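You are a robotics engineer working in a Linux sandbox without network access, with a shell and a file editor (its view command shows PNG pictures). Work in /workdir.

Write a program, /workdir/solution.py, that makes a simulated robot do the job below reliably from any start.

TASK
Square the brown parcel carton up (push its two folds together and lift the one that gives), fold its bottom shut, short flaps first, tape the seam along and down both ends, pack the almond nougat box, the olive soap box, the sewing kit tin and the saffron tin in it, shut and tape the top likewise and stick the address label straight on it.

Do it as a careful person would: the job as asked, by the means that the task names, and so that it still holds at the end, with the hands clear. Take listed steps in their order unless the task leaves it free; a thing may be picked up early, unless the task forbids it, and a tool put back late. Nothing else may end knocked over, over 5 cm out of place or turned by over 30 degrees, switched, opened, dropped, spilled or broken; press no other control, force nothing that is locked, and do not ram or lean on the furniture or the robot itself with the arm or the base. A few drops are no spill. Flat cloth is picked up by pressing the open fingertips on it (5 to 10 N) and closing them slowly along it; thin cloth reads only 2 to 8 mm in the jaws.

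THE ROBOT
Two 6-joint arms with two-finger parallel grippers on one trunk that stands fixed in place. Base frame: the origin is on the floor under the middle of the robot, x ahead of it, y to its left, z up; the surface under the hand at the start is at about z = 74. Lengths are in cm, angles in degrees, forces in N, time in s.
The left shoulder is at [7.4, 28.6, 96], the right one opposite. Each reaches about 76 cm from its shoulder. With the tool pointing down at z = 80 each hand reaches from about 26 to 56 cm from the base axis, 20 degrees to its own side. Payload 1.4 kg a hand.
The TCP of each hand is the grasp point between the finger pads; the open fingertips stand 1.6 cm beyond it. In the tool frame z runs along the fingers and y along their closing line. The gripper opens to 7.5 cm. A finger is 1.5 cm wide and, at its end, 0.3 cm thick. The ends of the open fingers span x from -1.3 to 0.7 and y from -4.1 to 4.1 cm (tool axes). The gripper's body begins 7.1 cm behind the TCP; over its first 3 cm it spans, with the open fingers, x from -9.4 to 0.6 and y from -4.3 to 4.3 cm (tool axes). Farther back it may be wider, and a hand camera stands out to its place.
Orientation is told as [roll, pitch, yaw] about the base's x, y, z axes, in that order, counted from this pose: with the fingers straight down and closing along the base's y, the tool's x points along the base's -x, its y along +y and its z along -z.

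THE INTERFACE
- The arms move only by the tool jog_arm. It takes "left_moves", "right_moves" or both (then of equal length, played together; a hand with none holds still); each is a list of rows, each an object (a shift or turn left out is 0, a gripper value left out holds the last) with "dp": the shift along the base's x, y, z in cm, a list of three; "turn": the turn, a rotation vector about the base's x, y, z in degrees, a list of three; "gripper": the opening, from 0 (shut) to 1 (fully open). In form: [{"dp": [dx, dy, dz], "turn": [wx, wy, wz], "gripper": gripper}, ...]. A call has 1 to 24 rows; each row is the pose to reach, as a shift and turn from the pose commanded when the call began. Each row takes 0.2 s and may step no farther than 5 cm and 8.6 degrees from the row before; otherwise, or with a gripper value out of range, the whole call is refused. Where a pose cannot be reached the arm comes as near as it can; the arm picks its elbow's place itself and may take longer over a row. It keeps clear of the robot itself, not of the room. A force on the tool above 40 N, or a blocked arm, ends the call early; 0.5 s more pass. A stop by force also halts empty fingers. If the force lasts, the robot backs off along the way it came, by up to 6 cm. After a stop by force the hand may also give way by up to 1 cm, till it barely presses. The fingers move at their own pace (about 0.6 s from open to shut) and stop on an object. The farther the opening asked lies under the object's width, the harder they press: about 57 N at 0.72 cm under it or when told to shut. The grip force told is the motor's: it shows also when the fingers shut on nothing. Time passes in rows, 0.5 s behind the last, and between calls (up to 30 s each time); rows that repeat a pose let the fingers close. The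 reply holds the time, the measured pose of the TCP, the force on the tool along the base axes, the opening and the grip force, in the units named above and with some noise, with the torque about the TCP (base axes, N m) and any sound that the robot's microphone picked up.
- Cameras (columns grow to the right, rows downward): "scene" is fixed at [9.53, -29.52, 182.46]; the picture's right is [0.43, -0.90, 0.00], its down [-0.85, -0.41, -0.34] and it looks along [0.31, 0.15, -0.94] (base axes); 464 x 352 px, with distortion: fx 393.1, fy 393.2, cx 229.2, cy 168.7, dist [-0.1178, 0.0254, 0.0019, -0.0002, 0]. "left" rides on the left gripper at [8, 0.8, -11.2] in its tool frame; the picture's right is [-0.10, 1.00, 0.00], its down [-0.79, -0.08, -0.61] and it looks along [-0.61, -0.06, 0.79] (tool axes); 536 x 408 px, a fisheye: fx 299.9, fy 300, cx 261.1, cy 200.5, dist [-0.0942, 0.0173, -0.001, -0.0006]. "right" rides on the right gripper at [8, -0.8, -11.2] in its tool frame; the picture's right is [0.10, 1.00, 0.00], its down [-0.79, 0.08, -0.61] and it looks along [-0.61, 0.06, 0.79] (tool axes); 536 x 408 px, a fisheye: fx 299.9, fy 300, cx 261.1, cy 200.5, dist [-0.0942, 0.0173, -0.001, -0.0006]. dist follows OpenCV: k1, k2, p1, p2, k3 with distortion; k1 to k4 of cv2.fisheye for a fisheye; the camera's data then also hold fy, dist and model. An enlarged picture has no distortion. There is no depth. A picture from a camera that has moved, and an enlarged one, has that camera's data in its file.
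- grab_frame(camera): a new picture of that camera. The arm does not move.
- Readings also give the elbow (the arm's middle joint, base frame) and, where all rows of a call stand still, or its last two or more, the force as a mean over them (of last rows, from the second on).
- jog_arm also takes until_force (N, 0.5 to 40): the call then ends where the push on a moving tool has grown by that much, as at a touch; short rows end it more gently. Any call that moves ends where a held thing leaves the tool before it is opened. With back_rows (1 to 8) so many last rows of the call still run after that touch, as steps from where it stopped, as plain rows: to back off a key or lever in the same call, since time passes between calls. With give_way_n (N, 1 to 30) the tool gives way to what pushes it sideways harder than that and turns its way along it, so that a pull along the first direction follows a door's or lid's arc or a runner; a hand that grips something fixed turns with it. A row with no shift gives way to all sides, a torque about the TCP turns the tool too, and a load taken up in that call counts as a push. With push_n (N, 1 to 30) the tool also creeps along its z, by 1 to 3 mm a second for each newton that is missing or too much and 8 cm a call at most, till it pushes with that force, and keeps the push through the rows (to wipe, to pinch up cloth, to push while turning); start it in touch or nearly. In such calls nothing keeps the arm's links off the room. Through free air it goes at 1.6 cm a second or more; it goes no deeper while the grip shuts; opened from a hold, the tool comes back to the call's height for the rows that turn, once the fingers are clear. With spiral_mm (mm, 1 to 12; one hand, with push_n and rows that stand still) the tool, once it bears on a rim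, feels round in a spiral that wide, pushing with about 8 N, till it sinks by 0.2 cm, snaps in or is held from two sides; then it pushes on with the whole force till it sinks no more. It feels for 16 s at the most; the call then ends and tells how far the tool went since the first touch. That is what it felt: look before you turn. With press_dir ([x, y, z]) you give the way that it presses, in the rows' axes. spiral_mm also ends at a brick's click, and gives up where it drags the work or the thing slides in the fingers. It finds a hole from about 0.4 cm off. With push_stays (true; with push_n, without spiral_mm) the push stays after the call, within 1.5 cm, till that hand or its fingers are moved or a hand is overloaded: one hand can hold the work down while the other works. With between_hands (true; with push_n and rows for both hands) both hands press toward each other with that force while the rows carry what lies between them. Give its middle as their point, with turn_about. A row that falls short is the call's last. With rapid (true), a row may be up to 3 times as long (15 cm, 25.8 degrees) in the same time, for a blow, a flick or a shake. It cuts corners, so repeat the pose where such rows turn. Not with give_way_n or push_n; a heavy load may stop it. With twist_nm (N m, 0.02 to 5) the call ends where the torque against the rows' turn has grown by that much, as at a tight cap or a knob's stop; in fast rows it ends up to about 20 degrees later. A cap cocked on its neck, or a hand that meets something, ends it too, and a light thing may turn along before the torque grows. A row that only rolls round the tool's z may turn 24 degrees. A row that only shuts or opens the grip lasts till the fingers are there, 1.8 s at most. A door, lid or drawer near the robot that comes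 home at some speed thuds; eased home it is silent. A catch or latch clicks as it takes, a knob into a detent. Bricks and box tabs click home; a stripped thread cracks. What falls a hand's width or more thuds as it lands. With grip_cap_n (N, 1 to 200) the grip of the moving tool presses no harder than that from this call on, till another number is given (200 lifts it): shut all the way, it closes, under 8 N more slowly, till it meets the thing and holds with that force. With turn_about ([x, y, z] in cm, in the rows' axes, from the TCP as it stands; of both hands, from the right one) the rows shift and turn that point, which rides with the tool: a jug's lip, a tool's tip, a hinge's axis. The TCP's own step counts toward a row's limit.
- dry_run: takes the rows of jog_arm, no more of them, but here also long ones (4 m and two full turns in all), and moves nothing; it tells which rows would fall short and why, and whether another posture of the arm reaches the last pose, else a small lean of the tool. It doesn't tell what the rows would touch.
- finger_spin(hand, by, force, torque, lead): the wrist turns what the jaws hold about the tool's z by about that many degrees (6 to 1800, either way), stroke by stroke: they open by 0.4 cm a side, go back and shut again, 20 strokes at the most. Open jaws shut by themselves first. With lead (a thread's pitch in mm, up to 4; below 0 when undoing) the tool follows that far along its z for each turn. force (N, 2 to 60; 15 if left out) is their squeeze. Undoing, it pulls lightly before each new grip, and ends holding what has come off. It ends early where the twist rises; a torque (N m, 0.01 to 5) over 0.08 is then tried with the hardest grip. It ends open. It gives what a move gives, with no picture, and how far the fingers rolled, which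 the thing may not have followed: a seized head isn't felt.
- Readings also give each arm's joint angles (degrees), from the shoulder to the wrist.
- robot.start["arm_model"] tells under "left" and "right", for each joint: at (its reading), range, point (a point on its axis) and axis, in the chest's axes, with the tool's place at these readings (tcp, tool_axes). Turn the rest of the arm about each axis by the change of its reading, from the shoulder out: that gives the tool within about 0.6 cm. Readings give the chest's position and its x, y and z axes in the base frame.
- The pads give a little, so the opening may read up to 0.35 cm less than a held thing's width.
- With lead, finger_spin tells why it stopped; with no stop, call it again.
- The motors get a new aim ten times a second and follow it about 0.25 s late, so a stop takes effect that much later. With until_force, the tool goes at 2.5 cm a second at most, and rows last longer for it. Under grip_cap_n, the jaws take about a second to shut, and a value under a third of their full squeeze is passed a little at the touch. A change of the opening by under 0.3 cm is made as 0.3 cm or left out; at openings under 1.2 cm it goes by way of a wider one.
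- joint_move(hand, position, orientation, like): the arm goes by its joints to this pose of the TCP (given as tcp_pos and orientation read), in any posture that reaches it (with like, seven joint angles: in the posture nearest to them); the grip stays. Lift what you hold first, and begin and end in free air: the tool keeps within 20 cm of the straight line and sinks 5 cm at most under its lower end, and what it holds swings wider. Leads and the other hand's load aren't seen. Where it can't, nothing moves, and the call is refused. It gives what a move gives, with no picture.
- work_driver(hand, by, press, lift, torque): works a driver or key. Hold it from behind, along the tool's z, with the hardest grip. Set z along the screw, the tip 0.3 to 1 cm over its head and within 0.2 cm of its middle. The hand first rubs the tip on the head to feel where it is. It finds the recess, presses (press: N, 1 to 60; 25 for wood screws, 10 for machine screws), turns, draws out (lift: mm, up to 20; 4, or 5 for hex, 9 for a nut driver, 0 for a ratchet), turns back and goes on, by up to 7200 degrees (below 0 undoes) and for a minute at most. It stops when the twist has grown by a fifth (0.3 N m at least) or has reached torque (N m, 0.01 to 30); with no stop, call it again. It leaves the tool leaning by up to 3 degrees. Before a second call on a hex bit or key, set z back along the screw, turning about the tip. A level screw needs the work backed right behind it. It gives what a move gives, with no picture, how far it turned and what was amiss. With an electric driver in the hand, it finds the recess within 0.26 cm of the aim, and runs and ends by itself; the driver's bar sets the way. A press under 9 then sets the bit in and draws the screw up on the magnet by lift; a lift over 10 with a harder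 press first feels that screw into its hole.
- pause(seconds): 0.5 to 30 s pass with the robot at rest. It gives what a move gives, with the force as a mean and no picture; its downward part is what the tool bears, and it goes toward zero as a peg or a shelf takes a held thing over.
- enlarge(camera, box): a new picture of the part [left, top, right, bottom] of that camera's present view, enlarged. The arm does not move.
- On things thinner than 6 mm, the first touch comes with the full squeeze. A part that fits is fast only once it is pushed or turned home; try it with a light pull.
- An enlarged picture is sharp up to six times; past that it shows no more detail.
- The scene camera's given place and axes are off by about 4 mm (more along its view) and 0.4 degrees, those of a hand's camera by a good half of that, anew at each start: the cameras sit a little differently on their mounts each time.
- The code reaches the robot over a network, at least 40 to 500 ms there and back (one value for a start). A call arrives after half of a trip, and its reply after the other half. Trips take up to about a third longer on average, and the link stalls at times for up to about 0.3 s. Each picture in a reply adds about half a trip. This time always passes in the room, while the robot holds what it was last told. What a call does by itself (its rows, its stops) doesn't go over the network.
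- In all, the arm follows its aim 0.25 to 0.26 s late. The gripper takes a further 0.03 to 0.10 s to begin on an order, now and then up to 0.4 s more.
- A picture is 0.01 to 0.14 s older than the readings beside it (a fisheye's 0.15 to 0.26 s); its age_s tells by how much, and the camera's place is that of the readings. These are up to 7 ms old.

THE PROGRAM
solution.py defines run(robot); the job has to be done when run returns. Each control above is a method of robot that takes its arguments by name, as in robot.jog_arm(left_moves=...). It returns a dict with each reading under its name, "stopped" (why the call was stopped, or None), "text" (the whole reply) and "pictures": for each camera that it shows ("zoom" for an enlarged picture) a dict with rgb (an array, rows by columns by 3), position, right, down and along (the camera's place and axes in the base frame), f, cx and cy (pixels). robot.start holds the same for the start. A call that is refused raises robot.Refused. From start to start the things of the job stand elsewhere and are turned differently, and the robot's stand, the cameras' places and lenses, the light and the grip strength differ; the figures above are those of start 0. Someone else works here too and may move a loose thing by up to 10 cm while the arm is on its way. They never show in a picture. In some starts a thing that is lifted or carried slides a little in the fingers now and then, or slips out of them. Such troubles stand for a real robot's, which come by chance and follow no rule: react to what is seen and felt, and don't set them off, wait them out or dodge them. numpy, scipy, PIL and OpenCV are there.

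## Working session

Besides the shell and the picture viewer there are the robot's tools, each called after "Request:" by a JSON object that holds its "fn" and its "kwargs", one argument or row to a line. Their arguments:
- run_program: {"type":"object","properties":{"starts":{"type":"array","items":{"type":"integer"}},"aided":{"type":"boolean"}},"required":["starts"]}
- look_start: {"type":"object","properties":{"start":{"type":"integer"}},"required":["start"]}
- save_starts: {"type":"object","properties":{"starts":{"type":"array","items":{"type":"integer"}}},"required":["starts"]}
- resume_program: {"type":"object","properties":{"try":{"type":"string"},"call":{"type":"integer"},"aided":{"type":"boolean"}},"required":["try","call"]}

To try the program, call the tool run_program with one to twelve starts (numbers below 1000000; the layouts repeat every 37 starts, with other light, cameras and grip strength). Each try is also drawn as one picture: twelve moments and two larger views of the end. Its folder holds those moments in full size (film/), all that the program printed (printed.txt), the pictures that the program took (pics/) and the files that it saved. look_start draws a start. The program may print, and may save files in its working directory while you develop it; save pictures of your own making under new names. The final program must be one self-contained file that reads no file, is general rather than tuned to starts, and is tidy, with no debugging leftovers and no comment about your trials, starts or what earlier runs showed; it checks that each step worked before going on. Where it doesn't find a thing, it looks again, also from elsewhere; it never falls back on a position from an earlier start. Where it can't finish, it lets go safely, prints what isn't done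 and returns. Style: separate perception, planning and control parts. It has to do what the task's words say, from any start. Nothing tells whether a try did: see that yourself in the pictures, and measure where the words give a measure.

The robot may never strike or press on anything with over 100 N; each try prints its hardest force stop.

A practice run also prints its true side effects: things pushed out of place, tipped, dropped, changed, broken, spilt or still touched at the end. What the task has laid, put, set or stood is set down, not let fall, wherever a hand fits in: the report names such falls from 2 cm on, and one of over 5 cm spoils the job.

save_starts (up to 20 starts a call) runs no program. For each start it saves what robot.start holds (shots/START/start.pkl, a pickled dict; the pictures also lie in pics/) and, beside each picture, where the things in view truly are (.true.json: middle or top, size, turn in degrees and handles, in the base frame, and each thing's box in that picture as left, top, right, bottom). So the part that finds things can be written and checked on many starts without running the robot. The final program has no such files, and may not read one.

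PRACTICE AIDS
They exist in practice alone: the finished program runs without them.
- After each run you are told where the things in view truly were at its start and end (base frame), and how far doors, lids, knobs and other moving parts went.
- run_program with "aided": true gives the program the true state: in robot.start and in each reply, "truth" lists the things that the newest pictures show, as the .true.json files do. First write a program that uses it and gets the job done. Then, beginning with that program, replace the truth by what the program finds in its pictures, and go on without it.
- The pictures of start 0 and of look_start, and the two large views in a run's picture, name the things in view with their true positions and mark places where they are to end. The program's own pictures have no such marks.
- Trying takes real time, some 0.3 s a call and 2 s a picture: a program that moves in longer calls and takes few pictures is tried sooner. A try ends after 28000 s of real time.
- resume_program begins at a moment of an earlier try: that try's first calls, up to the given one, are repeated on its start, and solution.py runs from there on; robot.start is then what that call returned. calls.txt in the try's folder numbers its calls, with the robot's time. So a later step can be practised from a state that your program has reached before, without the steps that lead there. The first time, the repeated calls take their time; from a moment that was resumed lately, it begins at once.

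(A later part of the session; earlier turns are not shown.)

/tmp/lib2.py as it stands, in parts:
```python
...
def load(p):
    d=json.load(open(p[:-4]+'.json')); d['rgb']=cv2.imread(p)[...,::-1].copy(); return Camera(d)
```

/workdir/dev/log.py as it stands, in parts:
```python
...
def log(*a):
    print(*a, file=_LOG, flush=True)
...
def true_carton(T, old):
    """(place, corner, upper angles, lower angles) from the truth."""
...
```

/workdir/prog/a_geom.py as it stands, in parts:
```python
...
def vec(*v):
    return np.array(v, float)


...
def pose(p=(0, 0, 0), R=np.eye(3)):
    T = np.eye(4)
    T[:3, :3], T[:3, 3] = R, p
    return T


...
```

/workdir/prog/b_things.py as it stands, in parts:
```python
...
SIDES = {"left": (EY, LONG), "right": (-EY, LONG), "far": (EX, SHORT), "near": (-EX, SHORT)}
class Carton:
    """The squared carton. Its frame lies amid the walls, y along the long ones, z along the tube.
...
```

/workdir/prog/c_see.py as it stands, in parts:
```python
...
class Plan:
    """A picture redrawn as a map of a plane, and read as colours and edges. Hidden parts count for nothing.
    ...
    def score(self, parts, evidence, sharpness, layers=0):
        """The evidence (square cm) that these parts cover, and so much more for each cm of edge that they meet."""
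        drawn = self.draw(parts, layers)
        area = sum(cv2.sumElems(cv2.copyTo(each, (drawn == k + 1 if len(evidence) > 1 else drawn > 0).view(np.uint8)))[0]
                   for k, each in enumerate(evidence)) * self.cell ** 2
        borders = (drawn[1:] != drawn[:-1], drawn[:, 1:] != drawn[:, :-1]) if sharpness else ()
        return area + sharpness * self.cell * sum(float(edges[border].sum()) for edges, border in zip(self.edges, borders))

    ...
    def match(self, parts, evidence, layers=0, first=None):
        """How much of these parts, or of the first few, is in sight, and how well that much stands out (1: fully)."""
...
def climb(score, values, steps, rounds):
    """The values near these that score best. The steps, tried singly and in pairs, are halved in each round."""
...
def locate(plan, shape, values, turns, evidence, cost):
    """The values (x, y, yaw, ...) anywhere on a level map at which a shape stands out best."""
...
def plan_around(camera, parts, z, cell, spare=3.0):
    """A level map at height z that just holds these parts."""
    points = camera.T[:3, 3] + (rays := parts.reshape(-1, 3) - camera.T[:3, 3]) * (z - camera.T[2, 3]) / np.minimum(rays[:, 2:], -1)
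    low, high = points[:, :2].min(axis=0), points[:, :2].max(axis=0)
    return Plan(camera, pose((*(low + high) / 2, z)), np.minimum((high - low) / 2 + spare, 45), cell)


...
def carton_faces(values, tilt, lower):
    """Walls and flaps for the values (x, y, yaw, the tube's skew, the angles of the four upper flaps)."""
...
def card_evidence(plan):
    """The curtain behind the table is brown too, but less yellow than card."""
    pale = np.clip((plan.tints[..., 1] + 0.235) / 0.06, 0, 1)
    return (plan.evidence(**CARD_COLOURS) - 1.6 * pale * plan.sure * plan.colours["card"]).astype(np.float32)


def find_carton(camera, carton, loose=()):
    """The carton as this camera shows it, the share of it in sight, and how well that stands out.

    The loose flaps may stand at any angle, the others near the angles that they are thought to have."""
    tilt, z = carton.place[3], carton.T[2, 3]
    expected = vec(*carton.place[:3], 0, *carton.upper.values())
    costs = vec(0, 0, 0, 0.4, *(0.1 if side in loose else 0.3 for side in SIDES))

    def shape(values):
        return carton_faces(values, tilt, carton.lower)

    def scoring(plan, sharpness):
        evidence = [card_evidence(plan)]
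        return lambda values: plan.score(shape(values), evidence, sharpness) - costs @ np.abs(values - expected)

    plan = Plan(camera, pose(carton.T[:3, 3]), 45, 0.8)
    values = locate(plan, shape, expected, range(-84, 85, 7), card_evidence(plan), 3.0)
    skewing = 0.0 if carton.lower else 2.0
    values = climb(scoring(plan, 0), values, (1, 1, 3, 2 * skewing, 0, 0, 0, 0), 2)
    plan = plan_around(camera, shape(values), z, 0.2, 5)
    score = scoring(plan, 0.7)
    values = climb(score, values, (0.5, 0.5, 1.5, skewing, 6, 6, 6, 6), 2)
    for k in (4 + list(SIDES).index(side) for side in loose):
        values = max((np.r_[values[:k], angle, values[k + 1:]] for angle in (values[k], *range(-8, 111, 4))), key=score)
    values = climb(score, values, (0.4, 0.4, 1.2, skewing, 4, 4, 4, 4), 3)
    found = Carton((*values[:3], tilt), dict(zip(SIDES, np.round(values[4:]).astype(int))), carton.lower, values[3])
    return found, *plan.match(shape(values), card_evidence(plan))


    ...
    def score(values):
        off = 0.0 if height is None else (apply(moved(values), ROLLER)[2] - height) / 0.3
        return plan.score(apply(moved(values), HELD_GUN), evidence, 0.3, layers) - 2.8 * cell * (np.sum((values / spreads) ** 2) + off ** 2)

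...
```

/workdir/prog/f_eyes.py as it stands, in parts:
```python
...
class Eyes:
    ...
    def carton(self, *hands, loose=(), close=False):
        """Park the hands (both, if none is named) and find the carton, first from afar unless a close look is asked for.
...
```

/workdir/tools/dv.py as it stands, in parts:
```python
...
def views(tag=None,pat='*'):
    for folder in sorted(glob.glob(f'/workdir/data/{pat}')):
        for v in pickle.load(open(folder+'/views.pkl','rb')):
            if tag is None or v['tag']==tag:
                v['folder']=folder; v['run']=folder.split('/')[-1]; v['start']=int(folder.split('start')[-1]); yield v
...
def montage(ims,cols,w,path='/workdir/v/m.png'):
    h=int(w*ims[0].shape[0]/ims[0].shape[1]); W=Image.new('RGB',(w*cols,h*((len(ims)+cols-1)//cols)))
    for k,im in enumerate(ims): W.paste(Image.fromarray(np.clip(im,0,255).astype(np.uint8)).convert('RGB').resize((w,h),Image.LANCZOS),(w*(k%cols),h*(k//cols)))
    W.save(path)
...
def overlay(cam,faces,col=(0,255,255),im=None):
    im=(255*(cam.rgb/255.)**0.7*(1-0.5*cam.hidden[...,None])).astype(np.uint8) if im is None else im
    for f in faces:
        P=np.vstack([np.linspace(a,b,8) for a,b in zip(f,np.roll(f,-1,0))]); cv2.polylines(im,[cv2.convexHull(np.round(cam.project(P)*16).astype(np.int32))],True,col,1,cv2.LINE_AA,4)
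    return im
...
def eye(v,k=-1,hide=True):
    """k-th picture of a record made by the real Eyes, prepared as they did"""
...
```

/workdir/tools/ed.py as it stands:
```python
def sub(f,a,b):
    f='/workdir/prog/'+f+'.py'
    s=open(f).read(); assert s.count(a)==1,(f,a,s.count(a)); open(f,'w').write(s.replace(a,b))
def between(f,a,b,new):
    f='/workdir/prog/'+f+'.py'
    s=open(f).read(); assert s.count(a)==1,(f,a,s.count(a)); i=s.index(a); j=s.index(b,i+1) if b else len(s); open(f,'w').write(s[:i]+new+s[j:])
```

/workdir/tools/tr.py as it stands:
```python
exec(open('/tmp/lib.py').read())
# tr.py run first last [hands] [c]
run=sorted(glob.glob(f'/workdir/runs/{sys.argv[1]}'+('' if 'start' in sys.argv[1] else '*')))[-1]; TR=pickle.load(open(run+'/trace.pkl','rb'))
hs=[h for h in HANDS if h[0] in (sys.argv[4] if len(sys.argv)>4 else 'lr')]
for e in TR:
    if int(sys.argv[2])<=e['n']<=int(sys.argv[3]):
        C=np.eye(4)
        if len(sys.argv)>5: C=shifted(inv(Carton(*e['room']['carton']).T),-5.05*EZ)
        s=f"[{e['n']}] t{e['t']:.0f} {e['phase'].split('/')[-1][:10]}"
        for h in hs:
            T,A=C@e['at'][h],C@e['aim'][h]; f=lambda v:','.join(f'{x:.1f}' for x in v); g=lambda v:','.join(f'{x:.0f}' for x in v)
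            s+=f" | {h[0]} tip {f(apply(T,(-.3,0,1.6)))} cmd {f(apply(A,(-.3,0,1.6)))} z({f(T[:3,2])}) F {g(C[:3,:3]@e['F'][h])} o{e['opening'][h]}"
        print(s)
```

View /workdir/v/m.png

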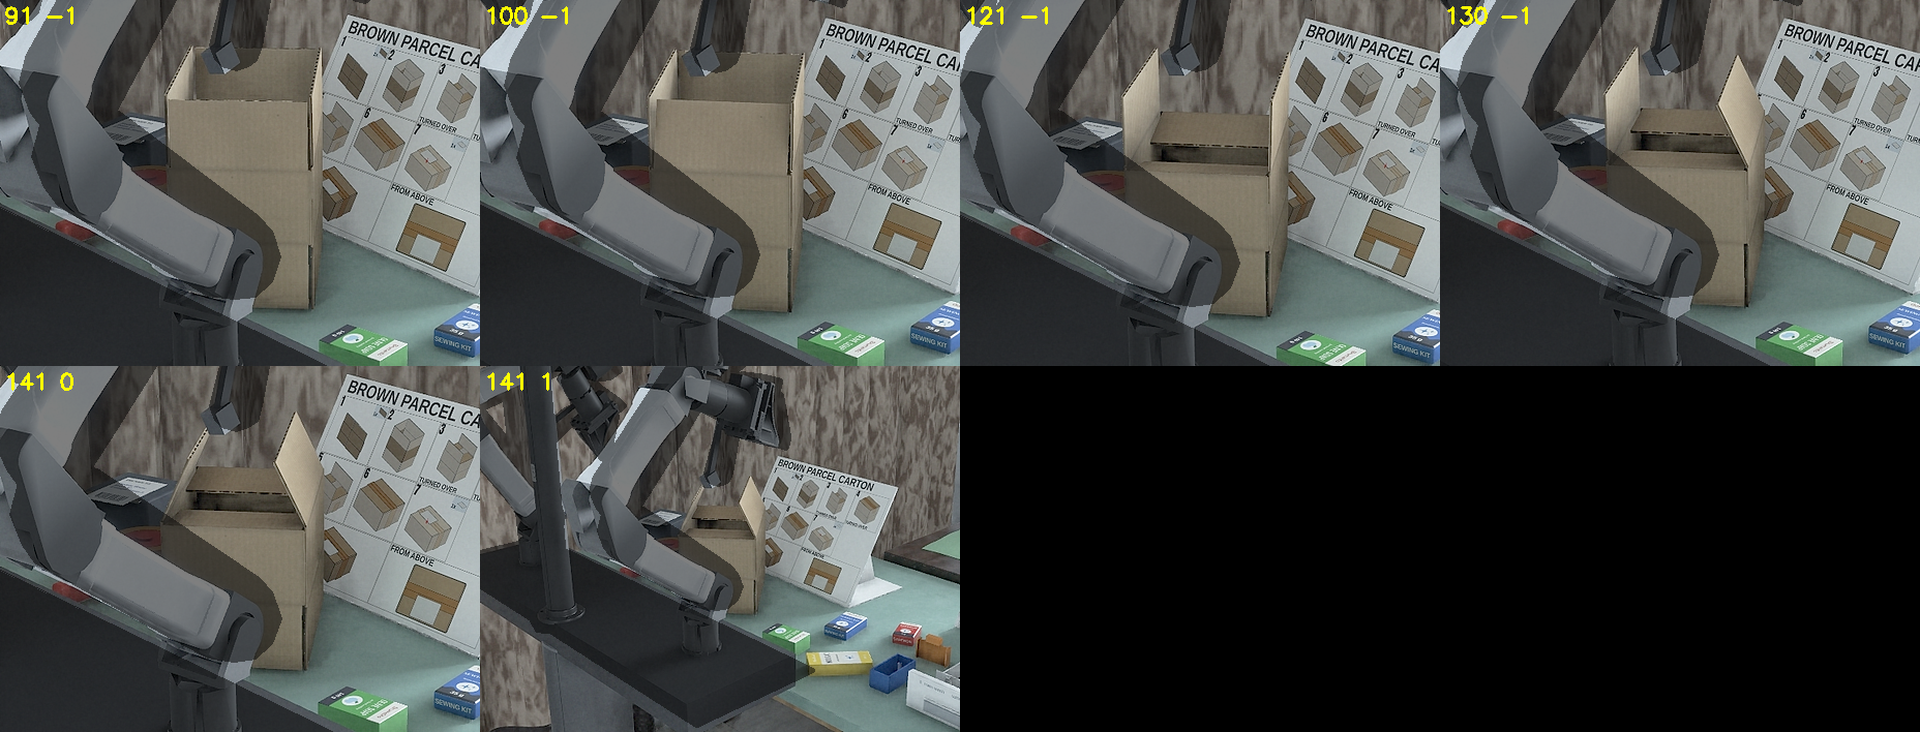

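```bash
cd /workdir; export OMP_NUM_THREADS=1 OPENBLAS_NUM_THREADS=1; cat > /tmp/v21.py <<'E'
exec(open('/workdir/tools/dv.py').read())
out={}
for d in glob.glob('/workdir/shots/*'):
    s=int(d.split('/')[-1]); f=glob.glob(d+'/pics/*scene.json')
    if not f: continue
    j=json.load(open(f[0])); p=np.array(j['position']); el=math.degrees(math.atan2(p[2]-84,np.hypot(p[0]-42,p[1])))
    out.setdefault(s%37,[]).append((s,p.round().astype(int).tolist(),round(el)))
for k in sorted(out): print(k,sorted(out[k]))
E
python3 /tmp/v21.py | cut -c1-170; cat > /tmp/v22.py <<'E'
import re,glob,numpy as np
for f in sorted(glob.glob('/workdir/runs/14[2-8]_start*/log.txt')):
    E=[]
    for l in open(f):
        m=re.search(r'carton (\w+) \[.*?\] moved \[(.*?)\] err \[(.*?)\] corner (\S+)/(\S+)',l)
        if m: e=eval(m[3]); mv=eval(m[2]); E.append((np.hypot(*e[:2]),abs(e[2]),abs(float(m[4])-90),np.hypot(*mv[:2]),abs(mv[2])))
    if E: E=np.array(E); print(f.split('/')[-2],len(E),'med',np.median(E[:,:2],0).round(1),'max err/yaw/skew/moved',E.max(0).round(1))
E
python3 /tmp/v22.py
```

```text
0 [(0, [10, -30, 182], 66), (37, [14, -33, 181], 66)]
1 [(1, [16, -25, 187], 71), (38, [2, 7, 183], 68)]
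2 [(2, [4, 47, 212], 65), (39, [6, 47, 213], 65)]
3 [(3, [19, 17, 191], 75), (40, [9, 27, 220], 73), (77, [23, -18, 192], 76)]
4 [(4, [10, -18, 189], 71), (41, [-8, -97, 187], 44), (78, [-13, -30, 217], 65)]
5 [(5, [10, -11, 215], 76), (42, [26, -10, 188], 80)]
6 [(6, [3, -19, 180], 66), (43, [22, -39, 181], 66)]
7 [(7, [22, -25, 188], 73), (44, [7, -16, 184], 69)]
8 [(8, [25, -25, 184], 73), (45, [29, -21, 185], 76)]
9 [(9, [-48, -165, 219], 36), (46, [14, -32, 183], 67)]
10 [(10, [16, 13, 183], 74), (47, [-23, -92, 223], 51), (84, [-3, -22, 211], 69)]
11 [(11, [19, -7, 186], 77), (48, [16, -29, 183], 69)]
12 [(12, [0, -27, 215], 69), (49, [-1, -36, 212], 67)]
13 [(13, [-3, -26, 216], 69), (50, [6, -10, 184], 69)]
14 [(14, [14, -5, 186], 74), (51, [4, -67, 144], 38), (88, [8, 9, 188], 72)]
15 [(15, [0, -15, 221], 72), (52, [2, -1, 149], 58)]
16 [(16, [18, -19, 182], 73), (53, [20, -2, 185], 78)]
17 [(17, [32, -17, 189], 79), (54, [25, -26, 188], 73)]
18 [(18, [17, 2, 185], 76), (55, [2, 1, 148], 58), (92, [15, -22, 184], 71)]
19 [(19, [14, -24, 184], 70), (56, [14, -80, 140], 33), (93, [5, -109, 156], 32)]
20 [(20, [-71, -127, 149], 21), (57, [-5, -33, 216], 66), (94, [11, 10, 189], 73)]
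21 [(21, [12, -9, 184], 72), (58, [21, -23, 185], 73)]
22 [(22, [2, -1, 149], 58), (59, [-83, -149, 220], 35), (96, [17, 24, 183], 71)]
23 [(23, [26, -13, 188], 79), (60, [9, -10, 220], 76)]
24 [(24, [13, -12, 188], 73), (61, [13, 3, 191], 75)]
25 [(25, [18, -6, 188], 77), (62, [19, -7, 188], 77)]
26 [(26, [5, -15, 185], 68), (63, [21, -3, 188], 79)]
27 [(27, [20, 17, 185], 75), (64, [20, -13, 188], 76)]
28 [(28, [20, -17, 190], 75), (65, [17, -23, 185], 72)]
29 [(29, [15, -29, 182], 68), (66, [21, -7, 185], 77)]
30 [(30, [31, -9, 186], 82), (67, [27, -25, 183], 73)]
31 [(31, [18, -30, 185], 69), (68, [23, -34, 188], 69)]
32 [(32, [13, -18, 186], 71), (69, [16, -5, 188], 76)]
33 [(33, [-42, -75, 221], 51), (70, [12, -19, 181], 70), (107, [20, -85, 119], 22)]
34 [(34, [7, 16, 185], 69), (71, [8, -27, 186], 67)]
35 [(35, [17, -19, 186], 73), (72, [16, -3, 188], 76), (109, [11, -8, 186], 72)]
36 [(36, [21, -42, 185], 65), (73, [14, -27, 188], 69)]
142_start1 21 med [0.3 0.9] max err/yaw/skew/moved [0.8 1.9 3.  2.9 7.6]
142_start52 23 med [0.4 0.8] max err/yaw/skew/moved [0.8 2.  3.  1.5 6.2]
142_start8 23 med [0.1 1.1] max err/yaw/skew/moved [0.3 2.1 4.  1.5 5.5]
143_start11 24 med [0.2 0.7] max err/yaw/skew/moved [1.4 1.6 8.  2.1 4.6]
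143_start29 27 med [0.4 1.1] max err/yaw/skew/moved [0.7 1.9 5.  2.5 7.4]
143_start36 22 med [0.2 0.9] max err/yaw/skew/moved [0.4 1.6 4.  1.8 7.8]
143_start41 15 med [0.2 0.8] max err/yaw/skew/moved [0.3 1.5 3.  5.6 3.9]
144_start47 21 med [0.1 1. ] max err/yaw/skew/moved [0.4 2.2 4.  3.7 2.7]
144_start49 7 med [0.1 0.9] max err/yaw/skew/moved [0.6 1.3 3.  1.6 1.4]
144_start59 33 med [0.6 0.9] max err/yaw/skew/moved [1.3 1.6 4.  2.1 4.8]
144_start66 22 med [0.3 0.6] max err/yaw/skew/moved [0.7 2.1 4.  1.1 8.2]
145_start31 18 med [0.2 1.2] max err/yaw/skew/moved [ 1.   2.9  4.  16.5 19.5]
145_start49 27 med [0.1 0.9] max err/yaw/skew/moved [0.6 1.8 4.  2.2 5.5]
145_start59 31 med [0.5 0.9] max err/yaw/skew/moved [1.4 2.5 4.  1.6 9.2]
146_start59 2 med [0.4 1. ] max err/yaw/skew/moved [0.5 1.6 0.  0.2 8.4]
147_start31 19 med [0.1 0.6] max err/yaw/skew/moved [0.3 1.5 3.  1.6 7.6]
147_start4 27 med [0.3 0.9] max err/yaw/skew/moved [0.7 1.9 3.  1.9 3.1]
147_start9 23 med [0.4 1.3] max err/yaw/skew/moved [0.8 2.9 7.  5.9 7.6]
148_start13 10 med [0.3 0.5] max err/yaw/skew/moved [ 0.4  1.2  3.   2.7 24. ]
148_start16 21 med [0.4 0.7] max err/yaw/skew/moved [ 0.7  1.9  5.   3.3 10.3]
148_start20 10 med [1.5 2.6] max err/yaw/skew/moved [11.5 65.9 48.  11.7 76.2]
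148_start23 21 med [0.4 0.6] max err/yaw/skew/moved [0.7 1.4 3.  3.6 5.5]
148_start26 24 med [0.3 0.6] max err/yaw/skew/moved [0.7 2.1 4.  1.7 5.5]
148_start27 21 med [0.3 1. ] max err/yaw/skew/moved [0.7 2.2 4.  1.7 4.3]
148_start32 24 med [0.2 0.8] max err/yaw/skew/moved [0.6 1.7 3.  2.2 5. ]
148_start33 22 med [0.3 0.4] max err/yaw/skew/moved [0.7 1.1 2.  3.2 6. ]
148_start34 25 med [0.4 0.3] max err/yaw/skew/moved [0.7 0.8 2.  3.7 3.8]
148_start41 28 med [0.2 1. ] max err/yaw/skew/moved [0.5 1.9 4.  1.2 3.3]
148_start6 21 med [0.1 0.7] max err/yaw/skew/moved [0.4 1.5 4.  3.  3.7]
148_start68 21 med [0.1 1.2] max err/yaw/skew/moved [0.7 1.8 4.  1.7 5.1]
```

```bash
cd /workdir; export OMP_NUM_THREADS=1 OPENBLAS_NUM_THREADS=1; cat > /tmp/v23.py <<'E'
exec(open('/workdir/tools/dv.py').read())
n=0
for v in views('carton'):
    if v['pics'] and v['pics'][-1][1]=='right' and 'before' in v and v['truth']:
        try:
            c=Carton(*v['room']['carton']); tc=true_carton(v['truth'],c)
            print(v['run'],v['n'],v['phase'][:30],len(v['pics']),(c.place-tc[0])[:3].round(1),round(c.skew),tc[4],c.lower)
        except Exception as e: print(v['run'],'x',repr(e)[:50])
E
python3 /tmp/v23.py | tail -40; sed -n 1,75p prog/f_eyes.py; sed -n 16,33p prog/d_strokes.py
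```

```text
136_start59 98 fold_bottom/stand_at 4 [-1.1 -0.6 -0.2] -2 90 0.0
138_start59 101 fold_bottom/stand_at 4 [0.5 0.6 1.4] 2 90 0.0
145_start31 123 fold_bottom/flaps_stay 1 [-0.2 -0.5  1.1] 0 90 0.0
145_start31 155 fold_long_flaps/flaps_stay 1 [-0.7 -0.7  1.8] -4 90 0.0
145_start31 220 seam_covered/seam_covered 1 [-0.3 -0.4  2.2] 2 90 0.0
145_start31 281 seam_covered/seam_covered 1 [-0.5 -0.6  1.9] 2 90 0.0
145_start31 339 seam_covered/seam_covered 1 [-0.1  0.2  2.9] 1 90 0.0
145_start49 134 fold_bottom/flaps_stay 1 [-0.2 -0.1  1.6] 2 90 0.0
145_start49 169 fold_long_flaps/flaps_stay 1 [-0.3 -0.2  1.2] -1 90 0.0
145_start49 230 seam_covered/seam_covered 1 [-0.  -0.1  0.9] 1 90 0.0
145_start49 375 fold_long_flaps/flaps_stay 1 [ 0.   0.1 -0.6] 0 90 90
145_start49 442 seam_covered/seam_covered 1 [0.2 0.2 0.1] 0 90 90
145_start59 132 fold_bottom/flaps_stay 1 [-0.2 -0.2  1.1] 2 90 0.0
145_start59 177 fold_long_flaps/flaps_stay 1 [-0.3 -0.2  1.3] 4 90 0.0
145_start59 248 seam_covered/seam_covered 1 [-0.1 -0.2  1.3] 2 90 0.0
145_start59 420 fold_long_flaps/flaps_stay 1 [-0.1  0.1 -0.6] 0 90 90
145_start59 497 seam_covered/seam_covered 1 [-0.1  0.2 -0. ] 0 90 90
147_start4 424 taped/seam_covered 1 [-0.1  0.2 -1. ] 0 90 90
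147_start4 487 taped/seam_covered 1 [-0.1  0.1 -0.8] 0 90 90
147_start4 551 taped/seam_covered 1 [-0.   0.1 -0.5] 0 90 90
147_start4 614 taped/seam_covered 1 [-0.   0.2 -0.8] 0 90 90
148_start20 153 settle/slide 3 [  1.5  -2.2 -61.6] 26 90 0.0
148_start20 166 settle/slide 4 [-8.4 -4.4 65.9] 18 0 0.0
148_start20 176 fold_long_flaps/flaps_stay 3 [ -5.9  -2.1 -10.3] -3 1 0.0
148_start33 128 fold_bottom/flaps_stay 1 [-0.1 -0.3  0.4] 2 90 0.0
148_start34 428 taped/seam_covered 1 [-0.2  0.2  0.5] 0 90 90
148_start34 492 taped/seam_covered 1 [0.  0.4 0.3] 0 90 90
148_start41 443 taped/seam_covered 1 [ 0.2  0.  -0.4] 0 90 90
148_start41 516 taped/seam_covered 1 [ 0.  -0.1 -0.2] 0 90 90
148_start41 582 taped/seam_covered 1 [-0.  -0.  -0.7] 0 90 90
148_start41 648 taped/seam_covered 1 [-0.1 -0.2 -0.4] 0 90 90


# ======================================================================================
# Looking: which pictures are taken, and what the room's record learns from them
# ======================================================================================

# The hand that handles each thing, the middle of the part of the table where it is sought, and that part's reach
HAUNTS = {"gun": ("left", (50, 27), (18, 16)), "label": ("left", (48, 45), (18, 14)), "flat": ("right", (42, -8), (16, 22)),
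          **dict.fromkeys(GOODS, ("right", (46, -35), (28, 28)))}


class Eyes:
    """Takes pictures and keeps the room's record in step with what they show."""

    def __init__(self, arms):
        self.arms, self.room = arms, arms.room
        self.greys, self.mounts = {}, dict.fromkeys(("scene", *HANDS), pose())
        self.scene = self.look("scene")

    def prepared(self, camera, name):
        if name in HANDS:
            camera.T = self.arms.at(name) @ inv(self.arms.reading(name)) @ camera.T @ self.mounts[name]
        else:
            camera.T = self.mounts[name] @ camera.T
        if name not in self.greys:
            self.greys[name] = grey_of(camera)
        camera.grey = self.greys[name]
        camera.hide(TRUNK)
        for hand in HANDS:
            camera.hide(limbs(hand, self.arms.at(hand), self.arms.opening(hand))[:3 if hand == name else None])
        return camera

    def look(self, name):
        return self.prepared(self.arms.look(name), name)

    def zoom(self, points, spare):
        """An enlarged scene picture of these points and of so many pixels around them."""
        pixels, size = self.scene.project(points), vec(*self.scene.rgb.shape[1::-1])
        box = *np.clip(pixels.min(axis=0) - spare, 0, size - 40), *np.clip(pixels.max(axis=0) + spare, 40, size)
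        return self.prepared(self.arms.enlarge("scene", box), "scene")

    def look_at(self, hand, target, distance, *view):
        self.arms.travel({hand: plan_viewing(self.room, hand, target, distance, *view)}, grip={hand: 7.5})
        return self.look(hand)

    def note(self, name, T):
        if T is not None:
            self.room.put(name, T)
        return T

    # The things on the table

    def haunt(self, name):
        _, middle, reach = HAUNTS[name]
        if name == "label" and "gun" in self.room.poses:
            middle, reach = self.room.poses["gun"][:2, 3] + (-2, 16), (14, 8)
        return level(*middle, TABLE, 0), reach

    def find(self, name, camera=None):
        """Seek a thing with the scene camera and, failing that, with a hand's camera from several places."""
        hand, (near, reach) = HAUNTS[name][0], self.haunt(name)
        camera = camera or self.zoom(apply(near, rectangle(*2 * vec(*reach) + np.abs(LOOKS[name].parts).max())), 8)
        found = spot_thing(camera, name, near, reach)
        if found is not None:
            return self.note(name, found)
        for shift in ((0, 0), *CORNERS / 2):
            target = near[:3, 3] + (*np.multiply(shift, reach), 3)
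            found = spot_thing(self.look_at(hand, target, 30), name, pose(target), (14, 14))
            if found is not None:
                return self.note(name, found)
        raise Failure(f"the {name} is nowhere to be seen")

    def bounds(self, camera):
        room = self.room
        beside = room.poses["gun"][1, 3] if "gun" in room.poses else 22


def viewing(target, distance, bearing, pitch, pan=0.0):
    """TCP pose whose camera sees the target, past the fingertips, from this distance, bearing and pitch."""
    along = heading(bearing) * cosd(pitch) - EZ * sind(pitch)
    R = down(bearing + pan, 72 - pitch)
    return pose(np.asarray(target, float) - distance * along - R @ CAMERA_PLACE, R)


def plan_viewing(room, hand, target, distance, pitch=65, bearing=None):
    """A pose for looking at the target that the arm can take, from as near this pitch and bearing as may be."""
    obstacles = Obstacles(room.blocks())
    bearing = yaw_of(target - ARM_FOOT[hand]) if bearing is None else bearing
    options = [(abs(turn) / 60 + abs(steeper) / 30 + abs(pan) / 50, (bearing + turn, pitch + steeper, pan))
               for turn in (0, -15, 15, -30, 30, -45, 45) for steeper in (0, -10, 10, -20, -30) for pan in (0, -20, 20, -40, 40)]
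    return viewing(target, distance, *best_of(Body(hand, 7.5), options, lambda view: [(viewing(target, distance, *view), obstacles)], 2.5)[0])
```

```bash
cd /workdir; export OMP_NUM_THREADS=1 OPENBLAS_NUM_THREADS=1; sed -n 1,92p prog/g_job.py | sed -n 55,92p; cat > /tmp/v24.py <<'E'
exec(open('/workdir/tools/dv.py').read())
import time
def fits(camera, carton, loose=()):
    tilt, z = carton.place[3], carton.T[2, 3]
    expected = vec(*carton.place[:3], 0, *carton.upper.values())
    costs = vec(0, 0, 0, 0.4, *(0.1 if side in loose else 0.3 for side in SIDES))
    shape=lambda values: carton_faces(values, tilt, carton.lower)
    def scoring(plan, sharpness):
        evidence = [card_evidence(plan)]
        return lambda values: plan.score(shape(values), evidence, sharpness) - costs @ np.abs(values - expected)
    wide = Plan(camera, pose(carton.T[:3, 3]), 45, 0.8); out=[]
    loc=locate(wide, shape, expected, range(-84, 85, 7), card_evidence(wide), 3.0)
    for values in (loc,expected):
        v0=values.copy(); skewing = 0.0 if carton.lower else 2.0
        values = climb(scoring(wide, 0), values, (1, 1, 3, 2 * skewing, 0, 0, 0, 0), 2); v1=values.copy(); s1=scoring(wide,0)(values)
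        plan = plan_around(camera, shape(values), z, 0.2, 5); score = scoring(plan, 0.7)
        values = climb(score, values, (0.5, 0.5, 1.5, skewing, 6, 6, 6, 6), 2)
        values = climb(score, values, (0.4, 0.4, 1.2, skewing, 4, 4, 4, 4), 3)
        print('   ',v0[:3].round(),v1[:4].round(),round(s1),values.round(),round(score(values)),np.round(plan.match(shape(values), card_evidence(plan)),2))
        out.append(values)
    return out
ims=[]
for v in views('carton','148_start20'):
    if v['n'] in (130,141,153):
        old=Carton(*v['before']['room']['carton']); print(v['n'],v['pics'],old.place,old.upper,true_carton(v['truth'],old)[:3])
        for k in range(len(v['pics'])):
            cam=eye(v,k); a,b=fits(cam,old)
            im=overlay(cam,carton_faces(a,90,0),(255,0,0)); im=overlay(cam,carton_faces(b,90,0),(0,255,255),im); ims.append(im)
            if v['n']==141 and k==0:
                P=plan_around(cam,carton_faces(b,90,0),old.T[2,3],0.2,12); e=card_evidence(P); ims.append(cv2.resize(np.dstack([128+100*e]*3)[::-1,::-1],im.shape[1::-1]))
montage(ims,4,480)
E
python3 /tmp/v24.py
```

```text
def square_up(arms, eyes):
    room = arms.room
    make_room(arms, eyes)
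    start, end = squaring_places(room)
    for attempt in range(4):
        left = pop(arms, eyes, start, attempt)
        if left is not None:
            break
        arms.move({hand: [shifted(arms.at(hand), 5 * EZ)] for hand in HANDS})
        eyes.flat()
    else:
        raise Failure("the flat carton does not give")
    room.take("flat")
    forces = [(28, 18), (33, 10), (40, 6), (50, 4)] + [(angle, 3 if angle < 90 else 1.5) for angle in range(55, 101, 5)]
    shift = vec(np.clip(left[0], end[0] - 3, end[0] + 3), *end[1:]) - left
    arms.move(together([unfolding(left + np.clip((angle - 50) / 45, 0, 1) * shift, angle, force) for angle, force in forces]), step=2)
    left = left + shift
    off = shifted(arms.aim["left"], (0, 4, 2))
    arms.move({"left": [off, shifted(off, (-2, 5, 8)), pose((34, end[1] + 24, 97), down(0, 0, -20))]}, hold=0)
    press_over(arms, left, 105, 25)
    room.carton = Carton((end[0], end[1] - LONG / 2, 0, 0))
    for attempt in range(3):
        eyes.carton()
        corner = 90 - room.carton.skew
        if corner > 89.5 or attempt == 2:
            break
        left = vec(*room.carton.place[:2], TABLE) + (LONG + SHORT * cosd(corner)) / 2 * EY
        arms.travel({"right": shifted(unfolding(left, corner, 0)["right"], (0, -5, 3))})
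        press_over(arms, left, int(corner), 45)
    if not 80 < corner < 105:
        raise Failure("the carton does not stay square")


# --------------------------------------------------------------------------------------
# Moving the carton
# --------------------------------------------------------------------------------------
130 [(130, 'zoom')] [ 42.25   4.8  -48.55  90.  ] {'left': 95, 'right': 95, 'far': 30, 'near': 0.0} (array([ 43.36,   6.02, -49.86,  90.  ]), 87.8, {'near': 0, 'left': 94, 'right': 96, 'far': 25})
    [ 43.   6. -56.] [ 43.   6. -47.  -4.] 923 [ 42.   5. -48.   2.  95.  96.  25.  -2.] 1133 [0.74 0.58]
    [ 42.   5. -49.] [ 43.   6. -47.   0.] 925 [ 42.   5. -48.   4.  97.  97.  25.  -3.] 1129 [0.75 0.58]
141 [(140, 'zoom'), (141, 'zoom')] [ 42.15   5.2  -48.5   90.  ] {'left': 95, 'right': 95, 'far': 30, 'near': 30} (array([ 43.22,   6.48, -49.62,  90.  ]), 87.8, {'near': 24, 'left': 94, 'right': 96, 'far': 25})
    [ 45.   4. -90.] [ 35.  -3. -82.  46.] 740 [ 35.  -3. -82.  44.  95.  95.  24.  32.] 786 [0.72 0.51]
    [ 42.   5. -48.] [ 42.   6. -47.  -4.] 838 [ 42.   6. -48.   4.  95.  96.  24.  24.] 1036 [0.7  0.61]
    [ 45.   4. -90.] [ 36.  -2. -80.  50.] 718 [ 36.  -3. -79.  48.  95.  95.  29.  32.] 750 [0.74 0.48]
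    [ 42.   5. -48.] [ 43.   7. -47.  -6.] 816 [ 43.   7. -48.  -3.  98.  98.  26.  31.] 980 [0.7  0.59]
153 [(149, 'zoom'), (150, 'zoom'), (152, 'right')] [ 42.   5. -46.  90.] {'left': 95, 'right': 95, 'far': 30, 'near': 30} (array([ 43.13,  12.38, -30.91,  90.  ]), 90.4, {'near': 53, 'left': 94, 'right': 96, 'far': 16})
    [ 44.   9. -11.] [44. 20. -5.  8.] 725 [42. 18. -5. 10. 95. 95. 28. 38.] 673 [0.57 0.45]
    [ 42.   5. -46.] [ 44.  12. -37.  -6.] 837 [ 44.  12. -37.  -7.  98.  99.  34.  33.] 892 [0.69 0.55]
    [ 44.  10. -11.] [43. 19. -4.  0.] 714 [ 44.  20.  -4.   4.  95. 114.  34.  37.] 645 [0.59 0.46]
    [ 42.   5. -46.] [ 45.  14. -37.   0.] 817 [ 44.  13. -37.   2.  98.  93.  33.  35.] 841 [0.69 0.55]
    [  44.    8. -109.] [  45.    9. -106.    0.] 508 [ 45.  10. -92.  26.  95.  88. -21.  48.] 666 [0.84 0.59]
    [ 42.   5. -46.] [ 45.  12. -37.  -8.] 724 [ 45.  12. -41.  -3.  98.  96.  38.  34.] 792 [0.89 0.54]
```

View /workdir/v/m.png

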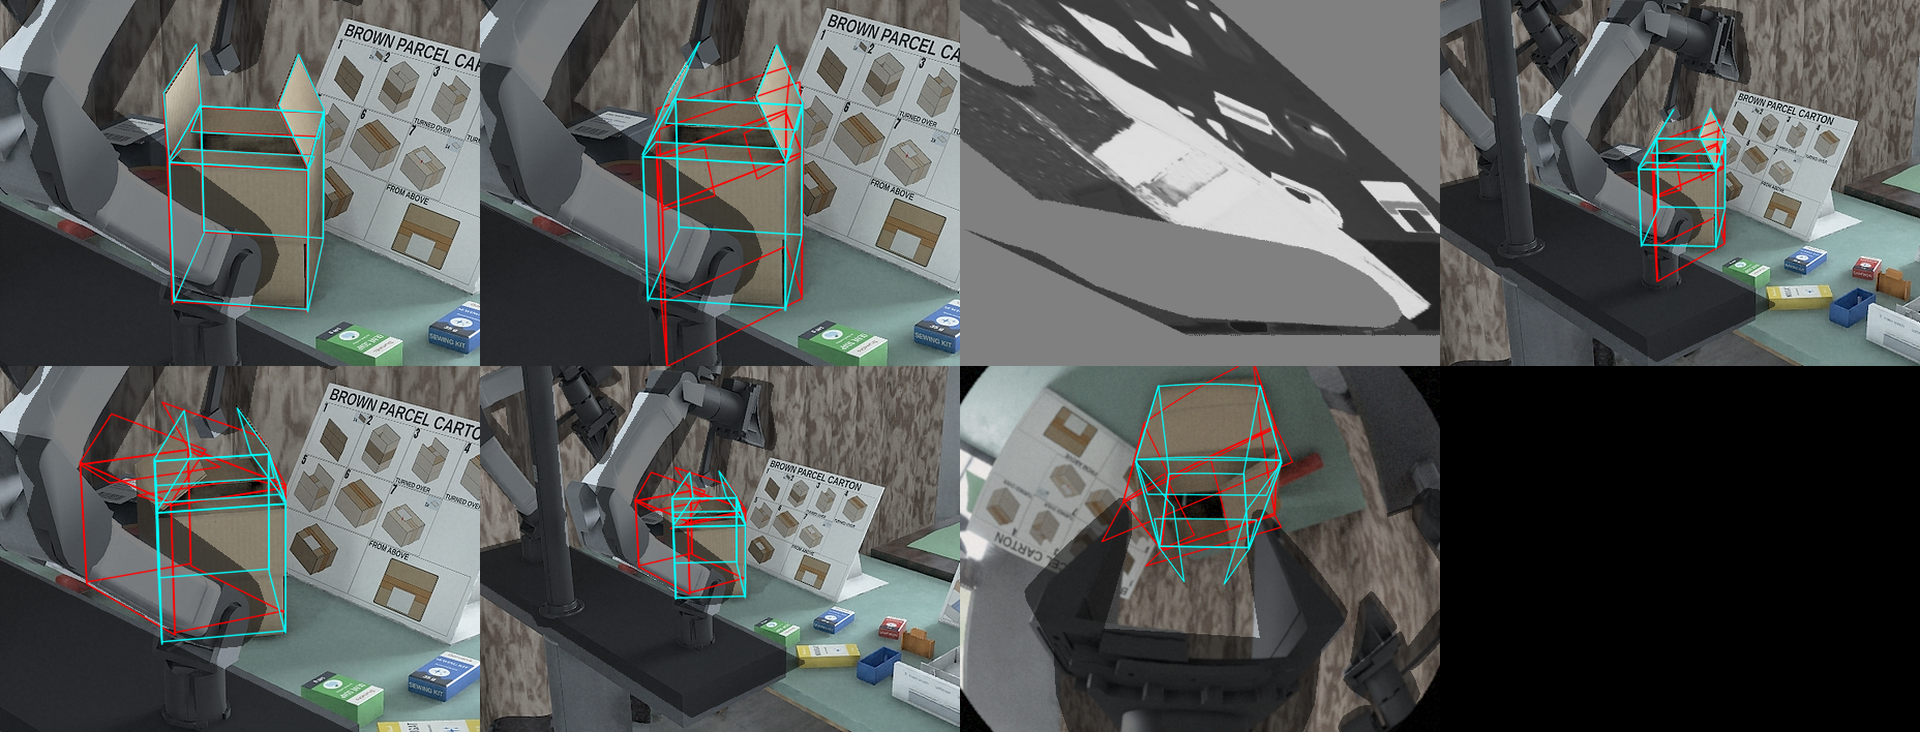

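```bash
cd /workdir; export OMP_NUM_THREADS=1 OPENBLAS_NUM_THREADS=1; cat > /tmp/e4.py <<'E'
exec(open('/workdir/tools/ed.py').read())
sub('c_see','''    values = locate(plan, shape, expected, range(-84, 85, 7), card_evidence(plan), 3.0)
    skewing = 0.0 if carton.lower else 2.0
    values = climb(scoring(plan, 0), values, (1, 1, 3, 2 * skewing, 0, 0, 0, 0), 2)
''','''    guesses = [locate(plan, shape, expected, range(-most, most + 1, 7), card_evidence(plan), 3.0) for most in (84, 21)]
    skewing, score = 0.0 if carton.lower else 2.0, scoring(plan, 0)
    values = max((climb(score, guess, (1, 1, 3, 2 * skewing, 0, 0, 0, 0), 2) for guess in (expected, *guesses)), key=score)
''')
E
python3 /tmp/e4.py; sed -n '/^def hover/,/^def make_room/p;/^def pack/,/^def aim_label/p' prog/g_job.py; sed -n '/^def good_grip/,/^def label_grip/p' prog/d_strokes.py; sed -n '/== 5/,/== 7/p' runs/148_start34/log.txt | cut -c1-230;  python3 tools/tr.py 148_start34 242 256 r | cut -c1-260; grep -E "^ *(24[3-9]|25[0-2]) " runs/148_start34/calls.txt | cut -c1-200
```

```text
def hover(arms, eyes, hand, name, plan, opening):
    """Bring a hand over a thing and look at it, from there or else from afar, till the thing is where it was thought to be."""
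    confirmed = False
    for attempt in range(6):
        expected, (above, at) = arms.room.poses[name], plan()
        arms.travel({hand: above}, grip={hand: opening})
        seen = eyes.close_look(hand, name)
        if seen is None and confirmed:
            return above, at
        if seen is None:
            arms.park()
            confirmed = np.less(apart(expected, eyes.find(name)), (1.5, 8)).all()
        elif np.less(apart(expected, seen), (1.5, 8)).all():
            return seen @ inv(expected) @ above, seen @ inv(expected) @ at
    raise Failure(f"the {name} does not stay in sight")


def pick(arms, eyes, hand, name, plan, opening, width, force):
    """Close a hand on a thing, which may be moved up to the last. Returns the poses above it and at it."""
    for attempt in range(5):
        above, at = hover(arms, eyes, hand, name, plan, opening)
        expected = arms.room.poses[name]
        arms.move({hand: [above, at]}, step=1.5, hold=2, until_force=20)
        seen = eyes.close_look(hand, name)
        slack = (opening - width) / 2 + 0.3
        if arms.at(hand)[2, 3] < at[2, 3] + 0.9 and (seen is None or np.less(apart(expected, seen), (1 + slack, 14)).all()):
            arms.grip(hand, 0, force, hold=5)
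            if arms.holds(hand, width):
                arms.room.put(name, expected)
                return above, at
            arms.grip(hand, opening)
        arms.move({hand: [above]})
    raise Failure(f"the {name} does not come into the hand")


def make_room(arms, eyes):
def pack(arms, eyes, name):
    room, (width, length, _) = arms.room, GOODS[name]
    for attempt in range(3):
        above, at = pick(arms, eyes, "right", name, lambda: plan_fetching(room, name), 7.5, width, 14)
        arms.carrying("right", placed(inv(at) @ room.take(name), np.array([(0, y, 0, width / 2) for y in (1 - length / 2, 0, length / 2 - 1)])))
        stow = stowing(room.carton, *SLOTS[name])
        arms.move({"right": [above]}, step=1.5)
        if arms.holds("right", width):
            arms.travel({"right": stow[0]})
        if arms.holds("right", width):
            arms.move({"right": stow[1:]}, step=1.5, hold=2)
            arms.grip("right", width + 1.1)
            arms.carrying("right")
            arms.move({"right": stow[-2::-1]}, step=2)
            if eyes.packed(name) or not eyes.astray(name):
                return
        else:
            arms.carrying("right")
            if not eyes.astray(name):
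                arms.travel({"right": stow[0]}, grip={"right": 7.5})
                if eyes.packed(name):
                    return
                eyes.find(name)
    raise Failure(f"the {name} does not get into the carton")


def aim_label(arms, eyes, place, hold):
def good_grip(good, size, along, lean, turn=0.0, tilt=0.0):
    """TCP pose at a good, off its middle by along; the hand may be turned against it and tilted sideways."""
    frame = good @ pose((0, 0, 2.0 - size[2] / 2), rot(EZ, 180 * (abs(turn) > 90))) @ pose((0, along, 0))
    return frame @ pose(R=rot(EZ, wrap(turn, 180)) @ rot(EY, tilt) @ down(90, lean))


def stowing(carton, across, along, height, lean):
    """TCP poses above, on the way to and at a slot. The hand enters amid the flaps, tilted away from the wall."""
    amid = 0.17 * lean - 0.9
    return [carton.T @ pose((x, y, z + 3.35 - WALL / 2), rot(EY, -14 * np.sign(across)) @ down(90, tipped))
            for x, y, z, tipped in ((0.4 * across, 2, 20.5, 28), (0.4 * across, amid, 12, lean),
                                    (0.7 * across, amid, 6 + height / 2, lean), (across, along, 3.5 + height * 0.7, lean),
                                    (across, along, height, lean))]


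def plan_fetching(room, name):
    """Poses above and at a good with a grip that suits its slot."""
    size, good, obstacles = GOODS[name], room.poses[name], Obstacles(room.blocks((name, "table")))
    options = [(rank / 8 + abs(more) / 40 + abs(tilt) / 25 + abs(wrap(turn, 180)) / 40, (along, SLOTS[name][3] + more, turn, tilt))
               for rank, along in enumerate(HOLDS[name]) for more in (0, 10, -10, -18, 20, 30)
               for turn in (0, 180, 25, -25, 155, -155) for tilt in (0, -12, 12)]

    def fetching(choice):
        return [shifted(good_grip(good, size, *choice), up * EZ) for up in (6.5, 0)]

    return fetching(best_of(Body("right", 7.5), options, lambda choice: [(T, obstacles) for T in fetching(choice)], 1.0)[0])


# --------------------------------------------------------------------------------------
# Labelling
# --------------------------------------------------------------------------------------

def label_grip(label, turn, flip, pitch, twist=0.0):
== 5 pack the almond nougat box [242] t689
  [244] close_look nougat [33.0, -43.2] -86 err [-0.0, -0.2, 0.0] -0
  [246] close_look nougat [33.0, -43.2] -87 err [-0.0, -0.2, 0.0] -1
  HEARD 249 pack/travel thud
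  STOP 249 pack/travel stopped in row 24 (right hand): the held thing left the tool; the commanded pose is now the measured one
  [253] astray ('almond nougat box',) False
  [256] packed True [('nougat', [-1.4, -0.9, -3.4], 0)]
== 6 pack the olive soap box [256] t728
  [258] close_look soap UNSEEN
  [260] find soap [27.8, -35.3] -87 err [-0.0, 0.2, 0.0] -1
  [262] close_look soap [27.8, -35.5] -86 err [-0.0, -0.0, 0.0] -0
  [264] close_look soap [27.8, -35.6] -87 err [0.0, -0.1, 0.0] -1
  [272] packed True [('nougat', [-1.6, -1.0, -3.4], 0), ('soap', [4.4, 2.5, -3.1], 4)]
== 7 pack the sewing kit tin [272] t766
[243] t696 travel | r tip 33.5,-42.8,81.3 cmd 33.5,-42.5,81.1 z(0.3,0.2,-0.9) F -2,-0,1 o7.49
[245] t700 pick | r tip 33.6,-43.0,74.8 cmd 33.7,-42.8,74.6 z(0.3,0.2,-0.9) F -1,-0,0 o7.49
[247] t704 pick | r tip 33.6,-43.0,74.6 cmd 33.7,-42.8,74.6 z(0.3,0.2,-0.9) F -1,0,0 o5.25
[248] t706 pack | r tip 33.3,-42.7,80.5 cmd 33.7,-42.8,81.1 z(0.2,0.2,-0.9) F -1,-1,-2 o5.25
[249] t712 travel | r tip 39.1,6.0,102.9 cmd 39.1,6.0,102.9 z(0.2,0.5,-0.9) F 0,0,0 o3.67
[250] t713 travel | r tip 40.3,9.4,97.1 cmd 40.3,9.5,97.0 z(0.2,0.5,-0.9) F 2,2,1 o1.29
[252] t720 travel | r tip 18.8,-51.0,104.9 cmd 18.6,-50.9,104.8 z(0.3,-0.4,-0.9) F 1,0,0 o0.0
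[255] t728 travel | r tip 40.2,9.4,97.2 cmd 40.3,9.5,97.0 z(0.2,0.5,-0.9) F -7,-6,-5 o7.49
243 695.9 s jog_arm
244 696.0 s grab_frame
245 700.1 s jog_arm
246 700.2 s grab_frame
247 703.7 s jog_arm
248 705.5 s jog_arm
249 711.5 s jog_arm
250 713.1 s jog_arm
251 718.6 s jog_arm
252 720.0 s jog_arm
```

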